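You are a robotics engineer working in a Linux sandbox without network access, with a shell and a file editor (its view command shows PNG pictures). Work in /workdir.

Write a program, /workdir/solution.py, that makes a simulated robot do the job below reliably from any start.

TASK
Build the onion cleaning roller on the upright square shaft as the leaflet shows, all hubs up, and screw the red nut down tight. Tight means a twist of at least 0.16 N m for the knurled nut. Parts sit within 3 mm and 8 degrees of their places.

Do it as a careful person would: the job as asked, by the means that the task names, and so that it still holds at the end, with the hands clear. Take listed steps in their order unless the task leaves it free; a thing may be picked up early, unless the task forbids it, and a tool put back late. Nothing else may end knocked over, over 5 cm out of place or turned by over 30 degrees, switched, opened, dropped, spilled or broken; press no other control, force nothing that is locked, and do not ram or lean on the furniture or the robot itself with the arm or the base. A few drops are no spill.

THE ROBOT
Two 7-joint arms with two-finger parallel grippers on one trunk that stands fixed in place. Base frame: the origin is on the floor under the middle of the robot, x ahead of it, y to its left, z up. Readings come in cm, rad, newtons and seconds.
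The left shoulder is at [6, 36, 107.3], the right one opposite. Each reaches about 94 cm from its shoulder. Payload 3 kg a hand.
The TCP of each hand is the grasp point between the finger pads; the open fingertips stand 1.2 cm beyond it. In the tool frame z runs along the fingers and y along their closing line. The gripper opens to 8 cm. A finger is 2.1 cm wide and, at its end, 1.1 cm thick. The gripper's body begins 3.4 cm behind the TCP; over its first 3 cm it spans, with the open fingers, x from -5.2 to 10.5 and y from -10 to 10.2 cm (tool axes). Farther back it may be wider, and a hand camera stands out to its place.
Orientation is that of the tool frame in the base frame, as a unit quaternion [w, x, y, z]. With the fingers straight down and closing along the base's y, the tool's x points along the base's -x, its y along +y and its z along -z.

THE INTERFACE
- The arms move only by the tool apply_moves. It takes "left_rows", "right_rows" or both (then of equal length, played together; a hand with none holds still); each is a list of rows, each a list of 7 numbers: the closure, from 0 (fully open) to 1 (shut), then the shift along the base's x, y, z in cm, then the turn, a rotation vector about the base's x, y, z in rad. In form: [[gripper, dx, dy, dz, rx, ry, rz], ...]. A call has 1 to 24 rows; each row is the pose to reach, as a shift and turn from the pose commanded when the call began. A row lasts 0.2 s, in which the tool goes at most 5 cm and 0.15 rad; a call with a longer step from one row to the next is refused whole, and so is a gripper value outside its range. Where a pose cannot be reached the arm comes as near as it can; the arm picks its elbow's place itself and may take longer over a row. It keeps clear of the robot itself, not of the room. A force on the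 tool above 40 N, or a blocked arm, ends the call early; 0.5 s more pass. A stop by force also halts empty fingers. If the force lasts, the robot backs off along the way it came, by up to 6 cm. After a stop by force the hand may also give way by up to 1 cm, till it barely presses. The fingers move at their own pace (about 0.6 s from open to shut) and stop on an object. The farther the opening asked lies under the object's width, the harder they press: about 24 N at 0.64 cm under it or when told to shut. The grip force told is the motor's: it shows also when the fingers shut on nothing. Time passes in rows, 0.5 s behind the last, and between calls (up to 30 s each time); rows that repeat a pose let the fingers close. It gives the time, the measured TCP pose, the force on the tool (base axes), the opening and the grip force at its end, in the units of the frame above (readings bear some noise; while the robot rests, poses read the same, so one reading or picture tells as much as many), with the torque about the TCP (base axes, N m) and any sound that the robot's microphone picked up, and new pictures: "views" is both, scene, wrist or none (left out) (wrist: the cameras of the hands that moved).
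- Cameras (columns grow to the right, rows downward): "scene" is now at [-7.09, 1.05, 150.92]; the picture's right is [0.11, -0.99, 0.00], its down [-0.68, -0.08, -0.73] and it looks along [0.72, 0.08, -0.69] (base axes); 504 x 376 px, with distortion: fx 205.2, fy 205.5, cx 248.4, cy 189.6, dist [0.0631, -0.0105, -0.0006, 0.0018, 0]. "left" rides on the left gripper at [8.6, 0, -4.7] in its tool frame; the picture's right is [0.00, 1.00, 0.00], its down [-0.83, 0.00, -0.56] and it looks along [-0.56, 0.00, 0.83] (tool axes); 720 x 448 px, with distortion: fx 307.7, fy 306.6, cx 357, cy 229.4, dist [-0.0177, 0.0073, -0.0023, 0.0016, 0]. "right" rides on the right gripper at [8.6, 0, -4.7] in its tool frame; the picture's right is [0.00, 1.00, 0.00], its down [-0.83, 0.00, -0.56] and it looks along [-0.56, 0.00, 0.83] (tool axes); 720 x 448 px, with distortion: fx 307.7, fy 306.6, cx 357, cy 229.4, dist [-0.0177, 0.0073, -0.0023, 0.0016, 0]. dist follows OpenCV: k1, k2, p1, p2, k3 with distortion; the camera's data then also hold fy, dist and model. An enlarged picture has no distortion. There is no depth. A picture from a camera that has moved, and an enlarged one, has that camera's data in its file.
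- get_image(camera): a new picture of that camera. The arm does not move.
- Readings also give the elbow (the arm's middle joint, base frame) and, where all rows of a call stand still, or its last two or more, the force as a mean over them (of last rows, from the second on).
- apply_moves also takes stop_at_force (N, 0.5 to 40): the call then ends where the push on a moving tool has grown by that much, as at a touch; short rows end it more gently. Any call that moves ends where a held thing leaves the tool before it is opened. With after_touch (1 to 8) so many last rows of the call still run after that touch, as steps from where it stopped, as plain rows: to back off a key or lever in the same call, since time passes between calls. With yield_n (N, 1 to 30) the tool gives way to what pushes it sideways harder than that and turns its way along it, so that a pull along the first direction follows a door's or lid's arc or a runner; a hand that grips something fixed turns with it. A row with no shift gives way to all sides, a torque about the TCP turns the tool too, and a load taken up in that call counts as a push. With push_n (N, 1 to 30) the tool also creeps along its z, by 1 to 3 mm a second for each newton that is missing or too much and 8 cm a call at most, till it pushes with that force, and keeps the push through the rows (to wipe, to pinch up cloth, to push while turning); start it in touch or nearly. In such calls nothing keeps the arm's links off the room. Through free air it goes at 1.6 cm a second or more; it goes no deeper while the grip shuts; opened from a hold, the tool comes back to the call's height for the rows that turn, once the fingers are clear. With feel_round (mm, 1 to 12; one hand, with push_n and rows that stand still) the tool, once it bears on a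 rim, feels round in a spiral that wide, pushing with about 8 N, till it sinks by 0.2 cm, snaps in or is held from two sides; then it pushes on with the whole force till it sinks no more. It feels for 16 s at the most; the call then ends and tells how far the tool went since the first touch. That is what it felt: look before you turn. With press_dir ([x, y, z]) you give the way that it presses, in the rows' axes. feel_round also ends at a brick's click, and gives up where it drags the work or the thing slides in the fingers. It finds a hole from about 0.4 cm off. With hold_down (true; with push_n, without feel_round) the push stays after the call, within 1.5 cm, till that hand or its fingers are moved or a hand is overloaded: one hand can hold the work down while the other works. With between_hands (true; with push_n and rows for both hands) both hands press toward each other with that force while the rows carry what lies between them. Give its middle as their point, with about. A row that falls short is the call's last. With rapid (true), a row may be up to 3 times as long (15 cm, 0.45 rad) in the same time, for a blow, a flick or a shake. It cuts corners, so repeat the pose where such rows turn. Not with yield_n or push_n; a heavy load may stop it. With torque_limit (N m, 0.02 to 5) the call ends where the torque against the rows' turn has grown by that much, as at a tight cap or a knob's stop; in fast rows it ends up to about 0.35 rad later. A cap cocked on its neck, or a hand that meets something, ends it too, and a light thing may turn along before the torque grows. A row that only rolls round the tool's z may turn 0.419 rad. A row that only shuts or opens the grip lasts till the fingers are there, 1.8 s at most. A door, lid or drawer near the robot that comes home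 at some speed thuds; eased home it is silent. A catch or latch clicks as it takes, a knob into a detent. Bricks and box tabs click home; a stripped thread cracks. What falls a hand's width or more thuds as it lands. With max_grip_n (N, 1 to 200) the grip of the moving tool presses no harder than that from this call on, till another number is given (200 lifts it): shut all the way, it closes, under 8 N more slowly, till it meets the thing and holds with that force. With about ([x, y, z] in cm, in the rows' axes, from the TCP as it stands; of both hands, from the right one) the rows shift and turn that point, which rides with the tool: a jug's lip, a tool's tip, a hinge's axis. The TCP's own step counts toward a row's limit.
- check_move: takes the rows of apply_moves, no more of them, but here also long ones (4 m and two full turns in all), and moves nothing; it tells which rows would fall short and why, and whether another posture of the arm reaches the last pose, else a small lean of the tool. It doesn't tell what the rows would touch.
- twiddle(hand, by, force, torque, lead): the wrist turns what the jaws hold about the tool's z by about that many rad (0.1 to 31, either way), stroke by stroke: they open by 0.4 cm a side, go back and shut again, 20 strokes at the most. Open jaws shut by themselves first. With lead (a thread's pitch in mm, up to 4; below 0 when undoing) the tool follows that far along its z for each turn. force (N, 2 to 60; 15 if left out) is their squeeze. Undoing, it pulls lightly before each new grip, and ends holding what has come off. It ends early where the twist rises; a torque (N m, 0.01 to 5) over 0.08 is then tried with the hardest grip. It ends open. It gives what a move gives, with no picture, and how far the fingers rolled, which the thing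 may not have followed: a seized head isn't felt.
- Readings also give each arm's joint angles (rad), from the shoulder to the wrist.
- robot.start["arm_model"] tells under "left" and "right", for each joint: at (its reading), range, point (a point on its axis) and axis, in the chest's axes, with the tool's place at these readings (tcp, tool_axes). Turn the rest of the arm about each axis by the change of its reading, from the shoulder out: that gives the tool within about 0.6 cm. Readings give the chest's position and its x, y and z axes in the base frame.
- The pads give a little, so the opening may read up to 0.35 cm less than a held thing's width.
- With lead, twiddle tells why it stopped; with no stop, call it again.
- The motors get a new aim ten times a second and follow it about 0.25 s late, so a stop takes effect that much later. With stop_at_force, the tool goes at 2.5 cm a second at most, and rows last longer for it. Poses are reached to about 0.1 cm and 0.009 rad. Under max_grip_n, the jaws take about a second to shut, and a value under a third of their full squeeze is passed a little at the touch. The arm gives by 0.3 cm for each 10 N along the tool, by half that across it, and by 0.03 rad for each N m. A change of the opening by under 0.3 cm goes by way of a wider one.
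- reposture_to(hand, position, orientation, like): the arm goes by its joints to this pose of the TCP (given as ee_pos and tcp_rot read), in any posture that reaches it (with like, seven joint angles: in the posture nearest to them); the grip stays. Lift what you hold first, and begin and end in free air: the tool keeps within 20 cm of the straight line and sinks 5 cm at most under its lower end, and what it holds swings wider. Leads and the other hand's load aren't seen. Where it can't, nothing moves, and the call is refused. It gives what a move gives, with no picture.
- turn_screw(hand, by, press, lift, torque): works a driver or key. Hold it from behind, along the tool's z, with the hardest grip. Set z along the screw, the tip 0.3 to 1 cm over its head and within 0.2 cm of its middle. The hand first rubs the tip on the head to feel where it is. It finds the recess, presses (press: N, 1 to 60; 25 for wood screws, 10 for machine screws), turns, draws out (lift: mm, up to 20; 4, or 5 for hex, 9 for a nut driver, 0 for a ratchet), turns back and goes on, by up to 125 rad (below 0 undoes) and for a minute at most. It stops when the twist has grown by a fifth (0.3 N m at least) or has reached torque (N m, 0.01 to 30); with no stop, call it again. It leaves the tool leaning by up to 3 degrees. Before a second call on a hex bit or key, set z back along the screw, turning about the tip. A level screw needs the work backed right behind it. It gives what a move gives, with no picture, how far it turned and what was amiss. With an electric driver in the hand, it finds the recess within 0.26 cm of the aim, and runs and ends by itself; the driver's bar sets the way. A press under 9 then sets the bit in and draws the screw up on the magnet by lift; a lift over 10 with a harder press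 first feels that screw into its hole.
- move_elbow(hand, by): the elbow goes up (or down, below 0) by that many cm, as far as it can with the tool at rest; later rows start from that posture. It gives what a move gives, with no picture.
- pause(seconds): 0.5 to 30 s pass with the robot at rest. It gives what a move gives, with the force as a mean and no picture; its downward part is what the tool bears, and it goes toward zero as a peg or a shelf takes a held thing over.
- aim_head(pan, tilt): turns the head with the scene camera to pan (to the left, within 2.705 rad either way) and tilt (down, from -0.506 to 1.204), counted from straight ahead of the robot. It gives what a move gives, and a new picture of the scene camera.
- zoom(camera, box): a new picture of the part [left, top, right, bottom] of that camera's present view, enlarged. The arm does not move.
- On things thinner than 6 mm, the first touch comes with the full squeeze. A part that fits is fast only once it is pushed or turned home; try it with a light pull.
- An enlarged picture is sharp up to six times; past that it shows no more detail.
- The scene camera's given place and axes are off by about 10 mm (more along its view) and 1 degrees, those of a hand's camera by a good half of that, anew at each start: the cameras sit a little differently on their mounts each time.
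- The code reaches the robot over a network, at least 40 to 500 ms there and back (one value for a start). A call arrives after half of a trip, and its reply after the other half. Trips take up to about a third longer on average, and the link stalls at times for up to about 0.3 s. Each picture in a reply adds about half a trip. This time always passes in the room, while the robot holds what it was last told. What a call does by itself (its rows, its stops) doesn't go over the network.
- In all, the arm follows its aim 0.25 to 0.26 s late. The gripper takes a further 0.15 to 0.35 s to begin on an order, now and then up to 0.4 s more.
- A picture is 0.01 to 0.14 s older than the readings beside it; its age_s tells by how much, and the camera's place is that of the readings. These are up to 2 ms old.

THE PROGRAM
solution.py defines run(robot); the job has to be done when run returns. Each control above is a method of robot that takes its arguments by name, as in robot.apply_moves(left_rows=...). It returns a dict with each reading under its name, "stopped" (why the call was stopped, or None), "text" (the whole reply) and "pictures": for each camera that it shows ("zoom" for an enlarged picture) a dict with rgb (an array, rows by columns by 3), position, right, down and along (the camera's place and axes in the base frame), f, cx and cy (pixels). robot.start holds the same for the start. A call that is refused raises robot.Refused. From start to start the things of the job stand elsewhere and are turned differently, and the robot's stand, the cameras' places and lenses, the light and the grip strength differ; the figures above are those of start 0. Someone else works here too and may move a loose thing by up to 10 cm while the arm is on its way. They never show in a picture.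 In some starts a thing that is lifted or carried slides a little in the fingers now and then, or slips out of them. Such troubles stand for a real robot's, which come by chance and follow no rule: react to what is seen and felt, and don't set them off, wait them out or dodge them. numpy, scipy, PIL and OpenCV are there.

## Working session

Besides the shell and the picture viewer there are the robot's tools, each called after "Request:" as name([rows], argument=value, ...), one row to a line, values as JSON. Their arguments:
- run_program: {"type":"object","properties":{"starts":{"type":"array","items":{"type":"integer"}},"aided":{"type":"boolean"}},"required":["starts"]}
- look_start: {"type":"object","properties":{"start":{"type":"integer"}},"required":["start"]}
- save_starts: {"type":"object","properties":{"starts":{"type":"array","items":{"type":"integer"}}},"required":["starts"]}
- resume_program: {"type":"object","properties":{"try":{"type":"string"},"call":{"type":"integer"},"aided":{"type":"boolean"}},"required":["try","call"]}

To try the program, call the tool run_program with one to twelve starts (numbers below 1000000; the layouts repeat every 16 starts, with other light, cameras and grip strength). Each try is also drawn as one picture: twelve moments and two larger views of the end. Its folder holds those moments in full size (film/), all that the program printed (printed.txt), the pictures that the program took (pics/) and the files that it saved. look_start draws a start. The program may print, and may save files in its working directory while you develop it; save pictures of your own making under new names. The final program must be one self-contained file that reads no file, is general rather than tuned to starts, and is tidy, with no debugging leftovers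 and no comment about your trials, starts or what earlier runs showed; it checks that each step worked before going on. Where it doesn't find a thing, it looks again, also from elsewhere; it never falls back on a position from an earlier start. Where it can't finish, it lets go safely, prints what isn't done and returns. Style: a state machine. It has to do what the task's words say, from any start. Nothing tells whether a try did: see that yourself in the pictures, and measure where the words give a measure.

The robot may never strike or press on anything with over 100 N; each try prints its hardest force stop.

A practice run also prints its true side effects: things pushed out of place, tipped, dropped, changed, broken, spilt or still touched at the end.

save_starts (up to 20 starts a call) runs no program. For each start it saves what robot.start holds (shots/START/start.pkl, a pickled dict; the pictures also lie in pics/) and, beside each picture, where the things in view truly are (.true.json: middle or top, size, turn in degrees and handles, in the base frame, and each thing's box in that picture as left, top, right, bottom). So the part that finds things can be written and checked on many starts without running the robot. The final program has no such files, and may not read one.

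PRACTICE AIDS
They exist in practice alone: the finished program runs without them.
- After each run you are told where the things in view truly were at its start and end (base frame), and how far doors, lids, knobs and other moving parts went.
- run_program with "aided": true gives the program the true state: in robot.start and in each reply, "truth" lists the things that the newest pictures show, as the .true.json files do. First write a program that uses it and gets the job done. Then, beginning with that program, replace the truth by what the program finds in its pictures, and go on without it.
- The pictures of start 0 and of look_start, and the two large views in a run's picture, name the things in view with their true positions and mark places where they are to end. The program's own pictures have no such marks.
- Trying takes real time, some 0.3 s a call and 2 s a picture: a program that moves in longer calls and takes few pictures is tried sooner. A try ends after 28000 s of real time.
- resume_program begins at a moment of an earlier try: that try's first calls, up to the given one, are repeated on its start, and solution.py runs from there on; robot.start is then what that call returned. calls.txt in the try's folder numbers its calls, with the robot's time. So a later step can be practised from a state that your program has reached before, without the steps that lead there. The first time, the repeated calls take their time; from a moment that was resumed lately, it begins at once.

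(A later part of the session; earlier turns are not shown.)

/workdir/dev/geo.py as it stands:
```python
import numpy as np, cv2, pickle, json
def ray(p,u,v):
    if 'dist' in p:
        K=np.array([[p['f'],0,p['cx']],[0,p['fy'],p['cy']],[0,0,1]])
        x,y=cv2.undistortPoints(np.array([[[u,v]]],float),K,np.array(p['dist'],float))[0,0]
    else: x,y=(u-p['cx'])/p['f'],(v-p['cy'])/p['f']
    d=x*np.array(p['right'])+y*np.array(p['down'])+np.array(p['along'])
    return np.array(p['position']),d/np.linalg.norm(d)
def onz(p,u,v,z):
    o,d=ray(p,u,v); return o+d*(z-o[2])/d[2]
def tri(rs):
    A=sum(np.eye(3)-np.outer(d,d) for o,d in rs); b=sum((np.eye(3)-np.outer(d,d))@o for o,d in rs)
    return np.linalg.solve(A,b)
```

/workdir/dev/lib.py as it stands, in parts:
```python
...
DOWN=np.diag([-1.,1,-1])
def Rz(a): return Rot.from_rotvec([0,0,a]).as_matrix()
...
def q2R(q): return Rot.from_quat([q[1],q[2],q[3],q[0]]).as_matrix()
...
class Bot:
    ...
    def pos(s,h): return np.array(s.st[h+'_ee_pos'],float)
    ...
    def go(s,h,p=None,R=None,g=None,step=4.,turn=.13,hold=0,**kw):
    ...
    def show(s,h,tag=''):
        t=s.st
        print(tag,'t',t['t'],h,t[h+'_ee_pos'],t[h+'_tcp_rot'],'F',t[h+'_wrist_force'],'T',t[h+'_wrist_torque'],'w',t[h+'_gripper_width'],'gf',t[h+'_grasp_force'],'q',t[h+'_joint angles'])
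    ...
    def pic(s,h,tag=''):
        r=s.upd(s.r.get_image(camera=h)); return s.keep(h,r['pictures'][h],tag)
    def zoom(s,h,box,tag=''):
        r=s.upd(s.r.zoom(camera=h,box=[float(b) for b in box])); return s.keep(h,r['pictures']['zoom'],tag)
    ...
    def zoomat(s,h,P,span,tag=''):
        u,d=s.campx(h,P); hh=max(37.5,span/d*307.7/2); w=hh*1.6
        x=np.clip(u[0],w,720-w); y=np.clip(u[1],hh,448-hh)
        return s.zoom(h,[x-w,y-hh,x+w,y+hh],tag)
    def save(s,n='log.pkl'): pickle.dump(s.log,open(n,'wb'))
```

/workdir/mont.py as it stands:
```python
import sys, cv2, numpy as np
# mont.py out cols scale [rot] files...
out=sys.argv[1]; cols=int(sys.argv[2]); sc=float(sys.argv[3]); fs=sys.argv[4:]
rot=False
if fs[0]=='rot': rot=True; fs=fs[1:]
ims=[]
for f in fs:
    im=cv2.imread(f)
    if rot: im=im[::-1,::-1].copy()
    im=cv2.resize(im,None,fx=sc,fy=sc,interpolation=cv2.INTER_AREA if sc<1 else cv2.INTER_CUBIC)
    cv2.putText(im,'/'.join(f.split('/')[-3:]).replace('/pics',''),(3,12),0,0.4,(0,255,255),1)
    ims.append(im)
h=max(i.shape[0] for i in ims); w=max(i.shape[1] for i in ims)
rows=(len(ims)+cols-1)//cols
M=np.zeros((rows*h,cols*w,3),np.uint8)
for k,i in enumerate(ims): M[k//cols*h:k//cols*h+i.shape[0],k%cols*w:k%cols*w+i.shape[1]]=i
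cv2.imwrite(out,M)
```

View /workdir/v/a.png

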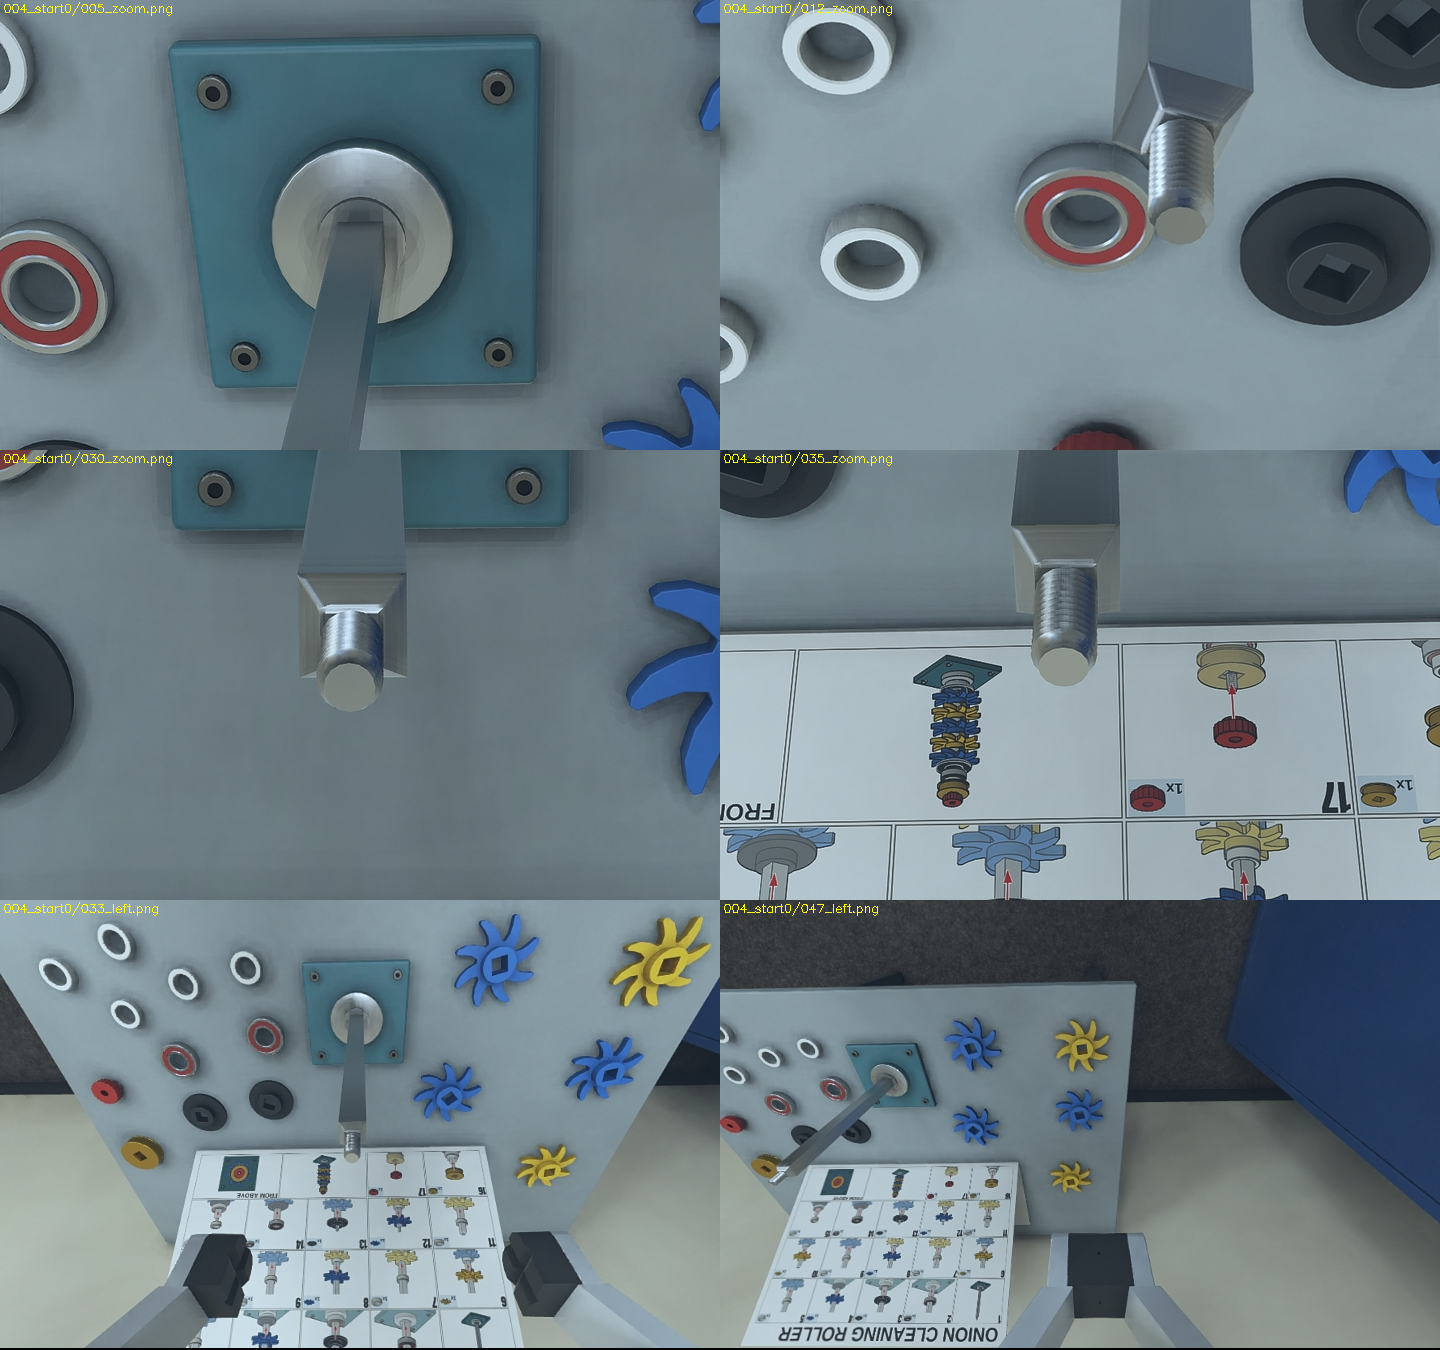

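View /workdir/v/b.png

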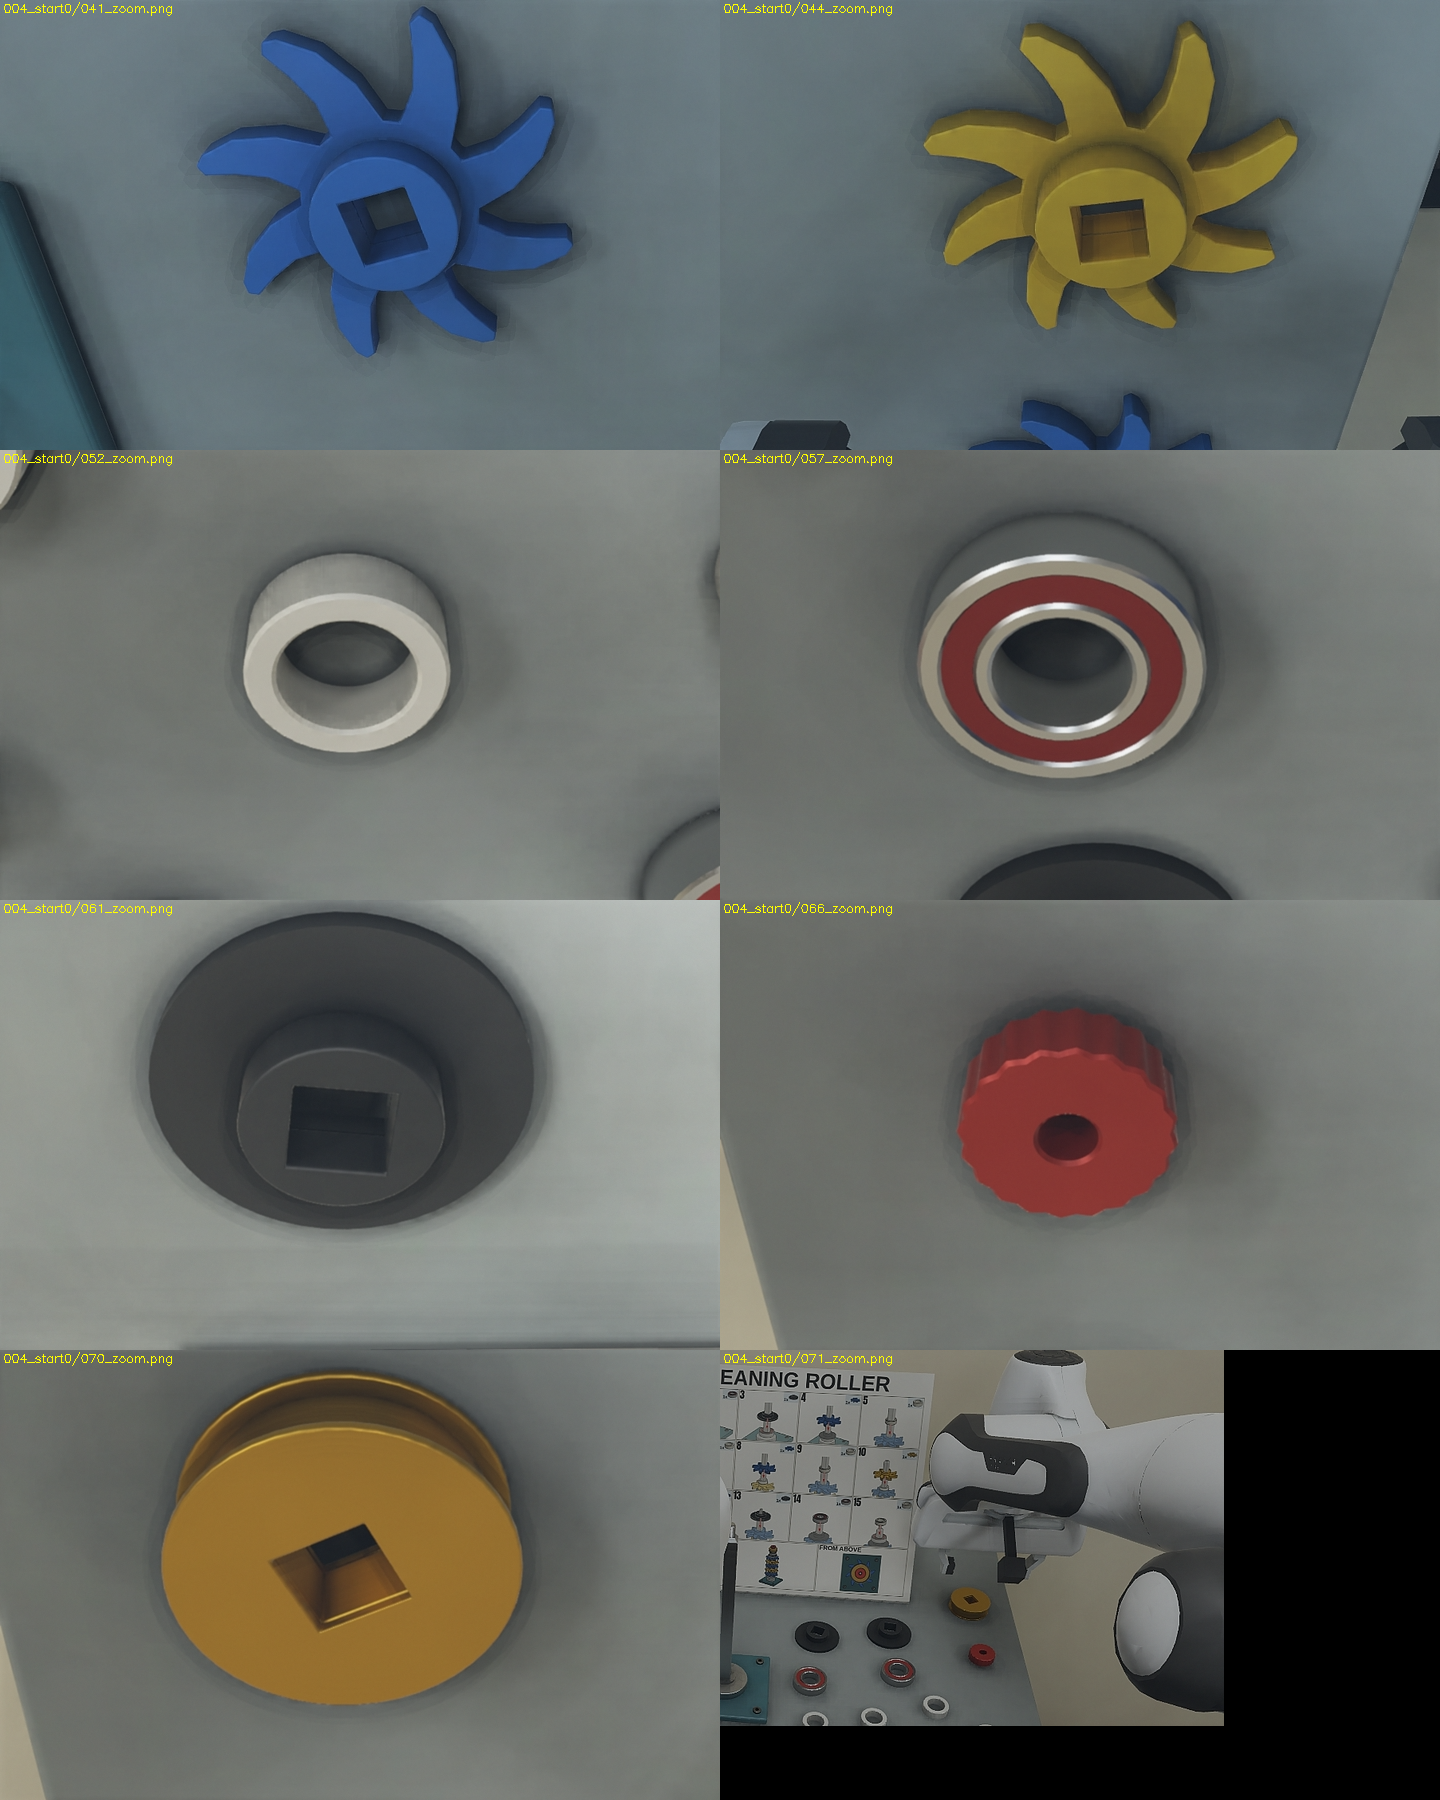

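```bash
cd /workdir; cat > dev/a1.py <<'EOF'
import sys; sys.path.insert(0,'dev')
from geo import *; from lib import *
from scipy.optimize import least_squares
log=pickle.load(open('runs/004_start0/log.pkl','rb'))
for e in log:
    if e['tag'] in('full','closed'):
        h=e['hand']; R=q2R(e['st'][h+'_tcp_rot']); p=np.array(e['st'][h+'_ee_pos']); c=e['pic']
        C=np.array([c['right'],c['down'],c['along']]).T
        print(h,R.T@(c['position']-p),(R.T@C).ravel())
# screws
def rect(p,z,c,half,res):
    g=np.arange(-half,half,res); X,Y=np.meshgrid(c[0]+g,c[1]+g,indexing='ij')
    P=np.stack([X,Y,np.full_like(X,z)],-1)-p['position']
    d=P@p['along']; u=p['cx']+p['f']*(P@p['right'])/d; v=p['cy']+p['f']*(P@p['down'])/d
    return cv2.remap(p['rgb'],u.astype('f4'),v.astype('f4'),cv2.INTER_CUBIC),g
ims=[rect(e['pic'],75.2,[66.8,4.9],7,.035)[0] for e in log if e['tag']=='base']
cv2.imwrite('v/a.png',np.vstack([np.hstack(ims[:3]),np.hstack(ims[3:])])[...,::-1])
EOF
python3 dev/a1.py
```

```text
left [ 8.59  -0.013 -4.7  ] [-0.001 -0.827 -0.562  1.     0.    -0.003  0.002 -0.562  0.827]
left [ 8.567 -0.002 -4.69 ] [ 0.002 -0.826 -0.563  1.     0.002  0.001 -0.    -0.563  0.826]
left [ 8.592  0.018 -4.653] [-0.003 -0.827 -0.562  1.    -0.002 -0.003  0.002 -0.562  0.827]
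left [ 8.596 -0.058 -4.67 ] [ 0.001 -0.827 -0.563  1.     0.001  0.     0.    -0.563  0.827]
left [ 8.513  0.049 -4.698] [-0.002 -0.827 -0.562  1.    -0.    -0.003  0.002 -0.562  0.827]
left [ 8.579 -0.067 -4.625] [-0.001 -0.826 -0.563  1.    -0.003  0.003 -0.004 -0.563  0.826]
left [ 8.55   0.032 -4.67 ] [ 0.001 -0.826 -0.564  1.     0.001  0.     0.    -0.564  0.826]
left [ 8.519  0.021 -4.643] [ 0.001 -0.826 -0.563  1.     0.001 -0.     0.001 -0.563  0.826]
left [ 8.61   0.058 -4.73 ] [-0.001 -0.826 -0.563  1.    -0.001 -0.001 -0.    -0.564  0.826]
right [ 8.63  -0.023 -4.6  ] [-0.001 -0.827 -0.562  1.    -0.001 -0.001  0.    -0.562  0.827]
right [ 8.609 -0.023 -4.646] [-0.002 -0.825 -0.565  1.    -0.001 -0.001  0.    -0.565  0.825]
right [ 8.632  0.027 -4.595] [-0.001 -0.825 -0.564  1.    -0.001 -0.001  0.    -0.564  0.825]
right [ 8.622 -0.093 -4.69 ] [ 0.    -0.828 -0.56   1.     0.001 -0.002  0.002 -0.56   0.828]
right [ 8.609  0.008 -4.798] [ 0.    -0.825 -0.566  1.     0.001 -0.     0.001 -0.566  0.825]
```

View /workdir/v/a.png

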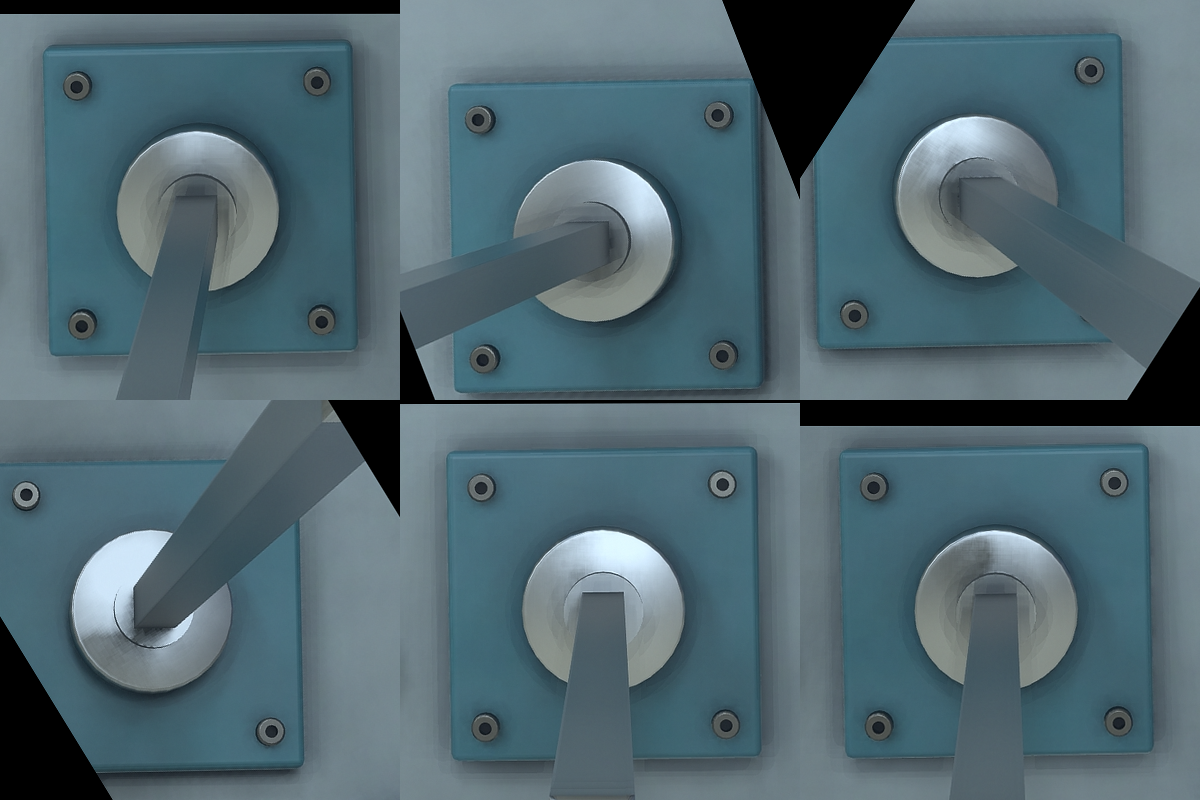

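```bash
cd /workdir; cat > dev/a2.py <<'EOF'
import sys; sys.path.insert(0,'dev')
from geo import *; from lib import *
from scipy.optimize import least_squares
log=pickle.load(open('runs/004_start0/log.pkl','rb'))
for e in log[:9]: print(e['tag'],e['st']['t'],e['st']['left_ee_pos'],e['st']['left_tcp_rot'],e['pic']['position'],list(e['pic']['along']),list(e['pic']['right']),e['pic']['f'],e['pic']['cx'],e['pic']['cy'])
def proj(p,P):
    P=np.asarray(P)-p['position']; d=P@p['along']; return np.stack([p['cx']+p['f']*(P@p['right'])/d,p['cy']+p['f']*(P@p['down'])/d],-1)
B=[e for e in log if e['tag']=='base']
man=[[(77,86),(316,82),(82,325),(321,321)],[(80,119),(318,115),(84,359),(322,355)],[None,(289,70),(54,315),None],[(26,95),None,None,(270,331)],[(81,88),(322,84),(85,328),(326,324)],[(74,87),(314,83),(78,326),(318,322)]]
obs=[]
for e,m in zip(B,man):
    p=e['pic']; g=p['rgb'].astype('f4').mean(2)
    for k,q in enumerate(m):
        if q is None: continue
        u=proj(p,[66.8-7+q[1]*.035,4.9-7+q[0]*.035,75.2])
        for it in range(3):
            x,y=int(round(u[0])),int(round(u[1])); w=g[y-11:y+12,x-11:x+12]; Y,X=np.mgrid[y-11:y+12,x-11:x+12]
            rr=np.hypot(X-u[0],Y-u[1]); lo=w[rr<4].mean(); hi=np.median(w[(rr>9)&(rr<11)])
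            wt=np.clip((hi*.7+lo*.3-w)/((hi-lo)*.4),0,1)*(rr<10.5); u=np.array([(wt*X).sum(),(wt*Y).sum()])/wt.sum()
        obs.append((e,k,u))
C0=np.array([[0,1,0],[-.8264,0,-.563],[-.563,0,.8264]]).T; c0=np.array([8.6,0,-4.7])
for mode in ['cam','tcp']:
  for freef in [0,1]:
    def res(x):
        out=[]
        for e,k,u in obs:
            p=e['pic']
            if mode=='cam': C=np.array([p['right'],p['down'],p['along']]).T; o=p['position']
            else: R=q2R(e['st']['left_tcp_rot']); C=R@C0; o=np.array(e['st']['left_ee_pos'])+R@c0
            o=o+C@x[:3]; C=C@Rot.from_rotvec(x[3:6]).as_matrix()
            P=x[6:9]+Rz(x[9])@np.array([[-1,-1,0],[-1,1,0],[1,-1,0],[1,1,0]][k])*x[10]
            c=C.T@(P-o); out+=list(np.array([p['cx'],p['cy']])+p['f']*(1+freef*x[11])*c[:2]/c[2]-u)
        return np.array(out+[x[11]*1e-3])
    s=least_squares(res,[0]*6+[66.8,4.9,75.2,0,4.2,0]); print(mode,s.x,'rms px',np.sqrt(np.mean(s.fun**2))); print(s.fun.round(1))
EOF
python3 dev/a2.py
```

```text
full 2.9 [61.9, 7.97, 112.0] [0.0, -0.001, 1.0, 0.001] [ 53.31   7.93 116.7 ] [np.float64(0.5624), np.float64(0.0001), np.float64(-0.8268)] [np.float64(-0.0006), np.float64(1.0), np.float64(-0.0002)] 307.7 357.0 229.4
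base 2.9 [61.9, 7.97, 112.0] [0.0, -0.001, 1.0, 0.001] [ 53.32   7.96 116.71] [np.float64(0.5625), np.float64(-0.0003), np.float64(-0.8268)] [np.float64(-0.0007), np.float64(1.0), np.float64(-0.0008)] 1342.5 461.7 617.8
tip 2.9 [61.9, 7.97, 112.0] [0.0, -0.001, 1.0, 0.001] [ 53.32   7.97 116.71] [np.float64(0.5625), np.float64(-0.0004), np.float64(-0.8268)] [np.float64(-0.0007), np.float64(1.0), np.float64(-0.0009)] 1831.2 622.2 99.1
full 6.7 [66.12, 10.07, 109.94] [0.0, 0.566, 0.825, -0.001] [ 63.04  18.07 114.62] [np.float64(0.203), np.float64(-0.5262), np.float64(-0.8258)] [np.float64(0.9322), np.float64(0.3619), np.float64(-0.0015)] 307.7 357.0 229.4
base 6.7 [66.12, 10.07, 109.94] [0.0, 0.566, 0.825, -0.001] [ 63.03  18.05 114.62] [np.float64(0.2036), np.float64(-0.526), np.float64(-0.8258)] [np.float64(0.9319), np.float64(0.3628), np.float64(-0.0015)] 1291.7 398.4 577.6
tip 6.7 [66.12, 10.07, 109.94] [0.0, 0.566, 0.825, -0.001] [ 63.02  18.05 114.62] [np.float64(0.2037), np.float64(-0.5259), np.float64(-0.8258)] [np.float64(0.9318), np.float64(0.3631), np.float64(-0.0014)] 1801.6 468.6 -23.4
full 11.9 [65.99, 2.93, 110.11] [0.001, -0.48, 0.877, 0.001] [ 61.34  -4.31 114.74] [np.float64(0.3063), np.float64(0.4737), np.float64(-0.8257)] [np.float64(-0.8404), np.float64(0.5419), np.float64(-0.0008)] 307.7 357.0 229.4
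base 11.9 [65.99, 2.93, 110.11] [0.001, -0.48, 0.877, 0.001] [ 61.34  -4.28 114.75] [np.float64(0.307), np.float64(0.4733), np.float64(-0.8257)] [np.float64(-0.8398), np.float64(0.5429), np.float64(-0.001)] 1240.8 349.5 660.5
tip 11.9 [65.99, 2.93, 110.11] [0.001, -0.48, 0.877, 0.001] [ 61.34  -4.28 114.75] [np.float64(0.3072), np.float64(0.4732), np.float64(-0.8256)] [np.float64(-0.8397), np.float64(0.543), np.float64(-0.0011)] 1668.4 326.9 206.3
cam [-0.49   0.128  0.254 -0.009 -0.012  0.013 67.532  4.017 75.14   0.001  4.213  0.   ] rms px 0.2786555093484767
[ 0.3  0.1  0.2  0.2  0.1  0.3  0.2  0.4 -0.2 -0.3 -0.3 -0.4 -0.3 -0.3 -0.5 -0.4 -0.4  0.1 -0.4  0.1  0.5 -0.2  0.8 -0.3 -0.1 -0.  -0.  -0.1 -0.   0.1  0.1
 -0.   0.1  0.1 -0.1  0.2 -0.   0.2 -0.   0.2  0. ]
cam [-0.495  0.122  0.274 -0.009 -0.012  0.013 67.533  4.016 75.129  0.001  4.214 -0.001] rms px 0.2783881103909209
[ 0.3  0.1  0.2  0.2  0.1  0.4  0.2  0.4 -0.2 -0.3 -0.3 -0.4 -0.3 -0.3 -0.5 -0.4 -0.4  0.1 -0.4  0.1  0.5 -0.2  0.8 -0.3 -0.1 -0.  -0.1 -0.   0.   0.1  0.1
 -0.1  0.1  0.1 -0.1  0.2 -0.   0.2 -0.   0.2 -0. ]
tcp [ 0.331  0.024  0.276 -0.01  -0.033  0.013 67.468  4.041 75.079 -0.006  4.22   0.   ] rms px 0.7987070567761123
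[-0.8 -0.7 -0.9 -0.6  0.1 -0.7  0.1  0.   1.3  0.7 -1.1  0.9  1.7  0.7  0.1  0.1 -0.9  0.2 -1.1 -1.3 -0.5  0.6 -0.5  1.3  0.8 -0.8  0.7  0.9 -0.4 -1.3 -0.5
  1.1  0.4 -0.1 -0.1 -0.3  1.3 -0.9  1.   0.1  0. ]
tcp [ 0.34   0.035  0.242 -0.01  -0.033  0.013 67.468  4.043 75.098 -0.006  4.218  0.001] rms px 0.7984418131667342
[-0.8 -0.7 -0.9 -0.6  0.1 -0.7  0.1  0.   1.3  0.7 -1.1  0.9  1.7  0.7  0.1  0.1 -0.9  0.2 -1.1 -1.3 -0.5  0.6 -0.5  1.3  0.7 -0.8  0.7  0.9 -0.4 -1.2 -0.5
  1.1  0.4 -0.  -0.2 -0.3  1.3 -0.9  1.   0.1  0. ]
```

```bash
cd /workdir; cat > dev/a3.py <<'EOF'
import sys; sys.path.insert(0,'dev')
from geo import *; from lib import *
log=pickle.load(open('runs/004_start0/log.pkl','rb'))
x=np.array([-0.49,0.128,0.254,-0.009,-0.012,0.013])
def cal(p):
    C=np.array([p['right'],p['down'],p['along']]).T; q=dict(p); q['position']=p['position']+C@x[:3]
    C=C@Rot.from_rotvec(x[3:6]).as_matrix(); q['right'],q['down'],q['along']=C.T; return q
T=[cal(e['pic']) for e in log if e['tag']=='tip']; B=[cal(e['pic']) for e in log if e['tag']=='base']
print('tip',tri([ray(T[1],1180-720,225),ray(T[4],349,687-450),ray(T[5],1063-720,666-450)]))
for n,a,b in [('sq1',(297,573-450),(1011-720,525-450)),('sq2',(406,573-450),(1120-720,525-450)),('tp1',(324,607-450),(1036-720,562-450))]:
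    print(n,tri([ray(T[4],*a),ray(T[5],*b)]))
def plane(p,c,U,V,hu,hv,res):
    X,Y=np.meshgrid(np.arange(-hu,hu,res),np.arange(-hv,hv,res))
    P=np.array(c)+X[...,None]*U+Y[...,None]*V-p['position']
    d=P@p['along']; u=p['cx']+p['f']*(P@p['right'])/d; v=p['cy']+p['f']*(P@p['down'])/d
    return cv2.remap(p['rgb'],u.astype('f4'),v.astype('f4'),cv2.INTER_CUBIC)
ex,ey,ez=np.eye(3)
def grid(im,step):
    im=im.copy(); h,w=im.shape[:2]
    for k in range(-20,21):
        for y in range(0,h,6): 
            xx=w//2+k*step
            if 0<=xx<w: im[y,xx]=(255,0,0)
        for xx in range(0,w,6):
            y=h//2+k*step
            if 0<=y<h: im[y,xx]=(255,0,0)
    return im
ims=[grid(plane(T[5],[67.532,4.017,98],-ey,-ez,2.5,2.5,.01),50)]
for tag,c in [('blue',[62.5,18.1,75.8]),('yellow',[63,34.5,74.8])]:
    p=cal([e['pic'] for e in log if e['tag']==tag][0]); ims.append(grid(plane(p,c,-ey,-ex,5,5,.02),50))
cv2.imwrite('v/a.png',np.hstack(ims)[...,::-1])
EOF
python3 dev/a3.py
```

```text
tip [67.533  4.006 98.8  ]
sq1 [66.847  3.311 96.791]
sq2 [66.848  4.709 96.821]
tp1 [67.166  3.65  97.173]
```

View /workdir/v/a.png

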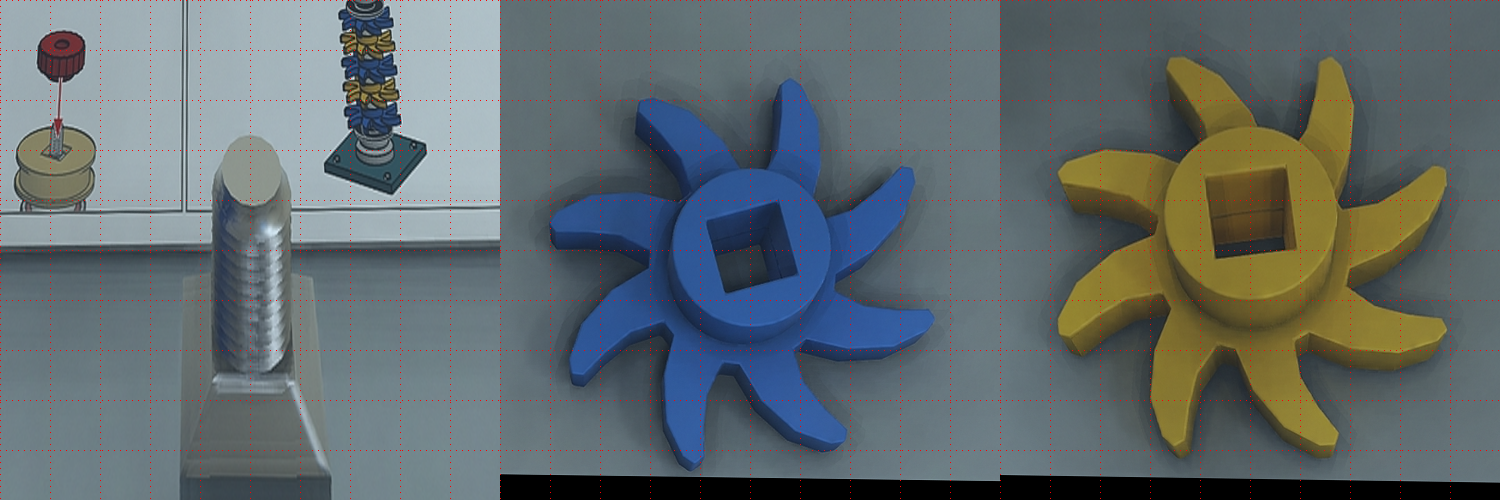

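```bash
cd /workdir; cat > dev/e2.py <<'EOF'
def run(robot):
    b=Bot(robot); S=np.array([67.53,4.01])
    seq=[('right',[69.4,-6.5],None,75.35,4.2),('right',[78.1,-7.4],-111,75.65,3.2),('left',[62.5,18.1],-75,76.1,3.2),('right',[63.8,-14],None,75.35,3.0)]
    for h,c,yaw,z,d in seq:
        a=0 if yaw is None else np.radians((yaw+45)%90-45)
        R=Rz(a)@DOWN; g=1-(d+1.2)/8
        o='left' if h=='right' else 'right'
        if abs(b.pos(o)[1])<25: b.go(o,[55,32 if o=='left' else -32,112],DOWN)
        b.go(h,[c[0],c[1]+(-6 if h=='right' else 6),106],R,g=g)
        b.go(h,[*c,z+4],R,hold=1); b.go(h,[*c,z],R,step=1,hold=1); b.show(h,'down')
        r=b.go(h,g=1.,max_grip_n=15); b.show(h,'shut')
        b.go(h,[*c,z+5]); b.pic(h,'held'); b.zoomat(h,b.pos(h)+[0,0,-.7],6,'held')
        b.go(h,[*c,103]); b.go(h,[*S,101.5],DOWN,hold=2); b.go(h,[*S,101],DOWN,hold=2); b.show(h,'over')
        b.pic(h,'over'); robot.zoom(camera='scene',box=[225,140,305,200])
        r=b.go(h,[*S,95.9],DOWN,step=.5,stop_at_force=8); b.show(h,'in')
        b.zoomat(h,b.pos(h)+[0,0,-.7],6,'in')
        r=b.go(h,g=g,hold=3); print([l for l in r['text'].split('\n') if ':' not in l or 'sound' in l or 'hear' in l], [k for k in r if k not in robot.start])
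        b.go(h,[*S,104]); b.pic(h,'after'); robot.zoom(camera='scene',box=[225,160,305,220])
    b.save()
EOF
cat dev/lib.py dev/e2.py > solution.py
```

```text
(no output)
```

Request:
run_program(starts=[0])

```text
start 0: the program ran to its end; ended at 91 s after 75 calls; force stops 5, the hardest at 40 N; side effects: none; picture: runs/005_start0/film.png
truly, at the start (base frame, cm): ball bearing middle [69.4, -6.5, 74.6], turned -62.0 degrees; end flange middle [78.1, -7.4, 74.6], turned -111.0 degrees; blue star middle [62.5, 18.1, 74.9], turned -75.0 degrees; white spacer middle [62.4, -7.1, 74.5], turned -69.0 degrees; yellow star middle [63.0, 34.5, 74.9], turned -83.0 degrees; white spacer middle [63.8, -14.0, 74.5], turned -104.0 degrees; blue star middle [74.4, 34.0, 74.9], turned -77.0 degrees; white spacer middle [59.9, -19.5, 74.5], turned -85.0 degrees; yellow star middle [90.0, 32.0, 74.9], turned -78.0 degrees; white spacer middle [62.6, -27.0, 74.5], turned -94.0 degrees; blue star middle [77.3, 15.4, 74.9], turned -49.0 degrees; end flange middle [79.9, -16.9, 74.6], turned -96.0 degrees; ball bearing middle [72.1, -17.4, 74.6], turned -86.0 degrees; white spacer middle [66.7, -21.5, 74.5], turned -89.0 degrees; drive pulley middle [86.4, -28.0, 74.8], turned -63.0 degrees; knurled nut middle [76.0, -28.2, 74.8], turned 94.0 degrees
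truly, at the end (base frame, cm): ball bearing middle [66.9, -9.9, 74.6], turned -66.0 degrees; end flange middle [78.1, -7.4, 74.6], turned -111.0 degrees; blue star middle [67.5, 4.0, 77.3], turned -90.0 degrees; white spacer middle [62.4, -7.1, 74.5], turned -69.0 degrees; yellow star middle [63.0, 34.5, 74.9], turned -83.0 degrees; white spacer middle [67.5, 4.1, 78.7], turned -104.0 degrees; blue star middle [74.4, 34.0, 74.9], turned -77.0 degrees; white spacer middle [59.9, -19.5, 74.5], turned -85.0 degrees; yellow star middle [90.0, 32.0, 74.9], turned -78.0 degrees; white spacer middle [62.6, -27.0, 74.5], turned -94.0 degrees; blue star middle [77.3, 15.4, 74.9], turned -49.0 degrees; end flange middle [79.9, -16.9, 74.6], turned -96.0 degrees; ball bearing middle [72.1, -17.4, 74.6], turned -86.0 degrees; white spacer middle [66.7, -21.5, 74.5], turned -89.0 degrees; drive pulley middle [86.4, -28.0, 74.8], turned -63.0 degrees; knurled nut middle [76.0, -28.2, 74.8], turned 94.0 degrees
, 0.07, 1.0, -0.077, 0.981, 0.771]
shut t 29.1 right [78.39, -7.58, 77.66] [0.004, 0.184, 0.983, 0.0] F [0.5, -0.7, -0.9] T [-0.02, 0.01, -0.01] w 0.0 gf 18.5 q [0.337, 1.157, 0.068, 0.997, -0.079, 0.984, 0.775]
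over t 36.1 right [67.52, 4.04, 101.06] [-0.001, -0.004, 1.0, 0.0] F [-0.1, 1.0, 0.3] T [-0.02, 0.02, -0.01] w 0.0 gf 19.0 q [0.463, 0.66, 0.164, 1.272, -0.106, 1.22, 0.623]
STOP right stopped in row 5 (right hand): the force on the tool changed by as much as was asked; the commanded pose now lies on the row's line, as far along as the tool got
in t 38.4 right [67.54, 4.0, 100.03] [-0.001, -0.004, 1.0, 0.0] F [0.1, 0.5, 0.4] T [-0.02, 0.0, 0.01] w 0.0 gf 18.5 q [0.461, 0.665, 0.162, 1.288, -0.106, 1.197, 0.623]
[] ['left_mean force', 'right_mean force', "right joints allow a turn about the tool's z of", 'stops so far']
down t 50.2 left [62.51, 18.11, 76.04] [0.002, -0.132, 0.991, 0.001] F [-0.6, 0.0, 0.7] T [0.03, 0.01, -0.03] w 4.42 gf 0.0 q [0.253, 0.656, 0.051, 2.019, -0.079, 0.464, 0.628]
shut t 51.9 left [62.51, 18.11, 76.05] [0.002, -0.132, 0.991, 0.001] F [-0.4, -0.4, 0.6] T [-0.01, -0.01, 0.02] w 3.09 gf 14.1 q [0.253, 0.656, 0.051, 2.019, -0.079, 0.464, 0.628]
over t 58.6 left [67.6, 4.05, 101.05] [0.001, 0.001, 1.0, -0.001] F [-0.1, -0.4, -0.2] T [-0.01, 0.0, 0.02] w 3.09 gf 13.6 q [0.347, 0.504, 0.161, 1.522, -0.086, 1.119, 0.525]
in t 62.1 left [67.51, 4.01, 95.85] [-0.001, 0.0, 1.0, 0.003] F [0.2, 0.4, -0.6] T [-0.01, -0.01, 0.01] w 3.09 gf 13.5 q [0.356, 0.56, 0.152, 1.571, -0.101, 1.023, 0.538]
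['heard: thud'] ['left_mean force', 'right_mean force', "left joints allow a turn about the tool's z of", 'heard', 'stops so far']
down t 74.8 right [63.79, -14.1, 75.33] [-0.001, -0.001, 1.0, -0.003] F [-0.1, 0.5, -0.9] T [0.0, 0.01, 0.0] w 4.19 gf 0.1 q [0.305, 0.724, 0.056, 1.908, -0.084, 0.515, 0.419]
shut t 76.3 right [63.79, -14.1, 75.33] [-0.001, 0.0, 1.0, -0.003] F [0.4, 0.1, -0.4] T [0.01, -0.01, -0.01] w 2.84 gf 14.1 q [0.305, 0.724, 0.056, 1.908, -0.084, 0.515, 0.419]
over t 83.3 right [67.61, 3.98, 101.02] [-0.003, 0.0, 1.0, 0.0] F [0.4, 0.0, -0.4] T [0.0, 0.02, 0.01] w 2.84 gf 14.7 q [0.476, 0.661, 0.141, 1.265, -0.089, 1.225, 0.62]
in t 86.8 right [67.51, 4.02, 95.86] [0.001, 0.0, 1.0, 0.0] F [0.9, -0.9, -0.1] T [-0.05, -0.01, 0.01] w 2.84 gf 14.3 q [0.478, 0.696, 0.136, 1.342, -0.098, 1.107, 0.627]
['heard: thud'] ['left_mean force', 'right_mean force', "right joints allow a turn about the tool's z of", 'heard', 'stops so far']
```

```bash
cd /workdir; D=$(ls -d runs/* | tail -1); ls $D/pics | grep -v json | tr '\n' ' '; cut -c1-200 $D/printed.txt | head -12
```

```text
000_left.png 000_right.png 000_scene.png 008_right.png 009_zoom.png 014_right.png 015_zoom.png 018_zoom.png 021_right.png 022_zoom.png 030_right.png 031_zoom.png 036_right.png 037_zoom.png 039_zoom.png 043_right.png 044_zoom.png 053_left.png 054_zoom.png 059_left.png 060_zoom.png 062_zoom.png 066_left.png 067_zoom.png 076_right.png 077_zoom.png 082_right.png 083_zoom.png 085_zoom.png 089_right.png 090_zoom.png STOP right stopped in row 8 (right hand): the force on the tool passed its limit at 40 N (the readings are from after the stop); the commanded pose is now the measured one
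down t 8.4 right [69.73, -6.99, 75.77] [-0.004, 0.006, 1.0, 0.027] F [3.0, -13.8, 8.0] T [1.85, 0.39, -0.09] w 5.41 gf 0.0 q [0.262, 0.915, 0.183, 1.539, -0.147, 0.688, 0.497]
shut t 10.0 right [69.75, -7.01, 75.79] [-0.002, 0.006, 1.0, 0.026] F [2.9, -13.2, 7.8] T [1.77, 0.36, -0.1] w 4.16 gf 14.4 q [0.264, 0.913, 0.182, 1.541, -0.148, 0.684, 0.503]
STOP right stopped in row 2 (right hand): the force on the tool passed its limit at 40 N (the readings are from after the stop); the commanded pose is now the measured one
STOP right stopped in row 3 (right hand): the force on the tool passed its limit at 40 N (the readings are from after the stop); the commanded pose is now the measured one
STOP right stopped in row 3 (right hand): the force on the tool passed its limit at 40 N (the readings are from after the stop); the commanded pose is now the measured one
over t 14.9 right [69.0, -7.45, 82.95] [-0.022, 0.038, 0.999, -0.002] F [0.6, -2.8, -1.7] T [0.15, 0.11, -0.1] w 4.16 gf 13.9 q [0.29, 0.768, 0.159, 1.573, -0.126, 0.853, 0.569]
STOP right stopped in row 3 (right hand): the force on the tool changed by as much as was asked; the commanded pose now lies on the row's line, as far along as the tool got
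in t 16.8 right [68.95, -7.5, 82.99] [-0.025, 0.037, 0.999, -0.005] F [0.7, -1.5, -1.7] T [0.11, 0.02, -0.04] w 4.16 gf 13.9 q [0.291, 0.768, 0.157, 1.567, -0.127, 0.866, 0.567]
[] ['left_mean force', 'right_mean force', "right joints allow a turn about the tool's z of", 'stops so far']
STOP right stopped in row 3 (right hand): the force on the tool passed its limit at 40 N (the readings are from after the stop); the commanded pose is now the measured one
STOP right stopped in row 5 (right hand): the arm was blocked; the commanded pose is now the measured one
```

```bash
cd /workdir; P=runs/005_start0/pics; python3 mont.py v/a.png 2 1 $P/053_left.png $P/054_zoom.png $P/060_zoom.png $P/062_zoom.png $P/077_zoom.png $P/085_zoom.png $P/089_right.png $P/090_zoom.png
```

```text
(no output)
```

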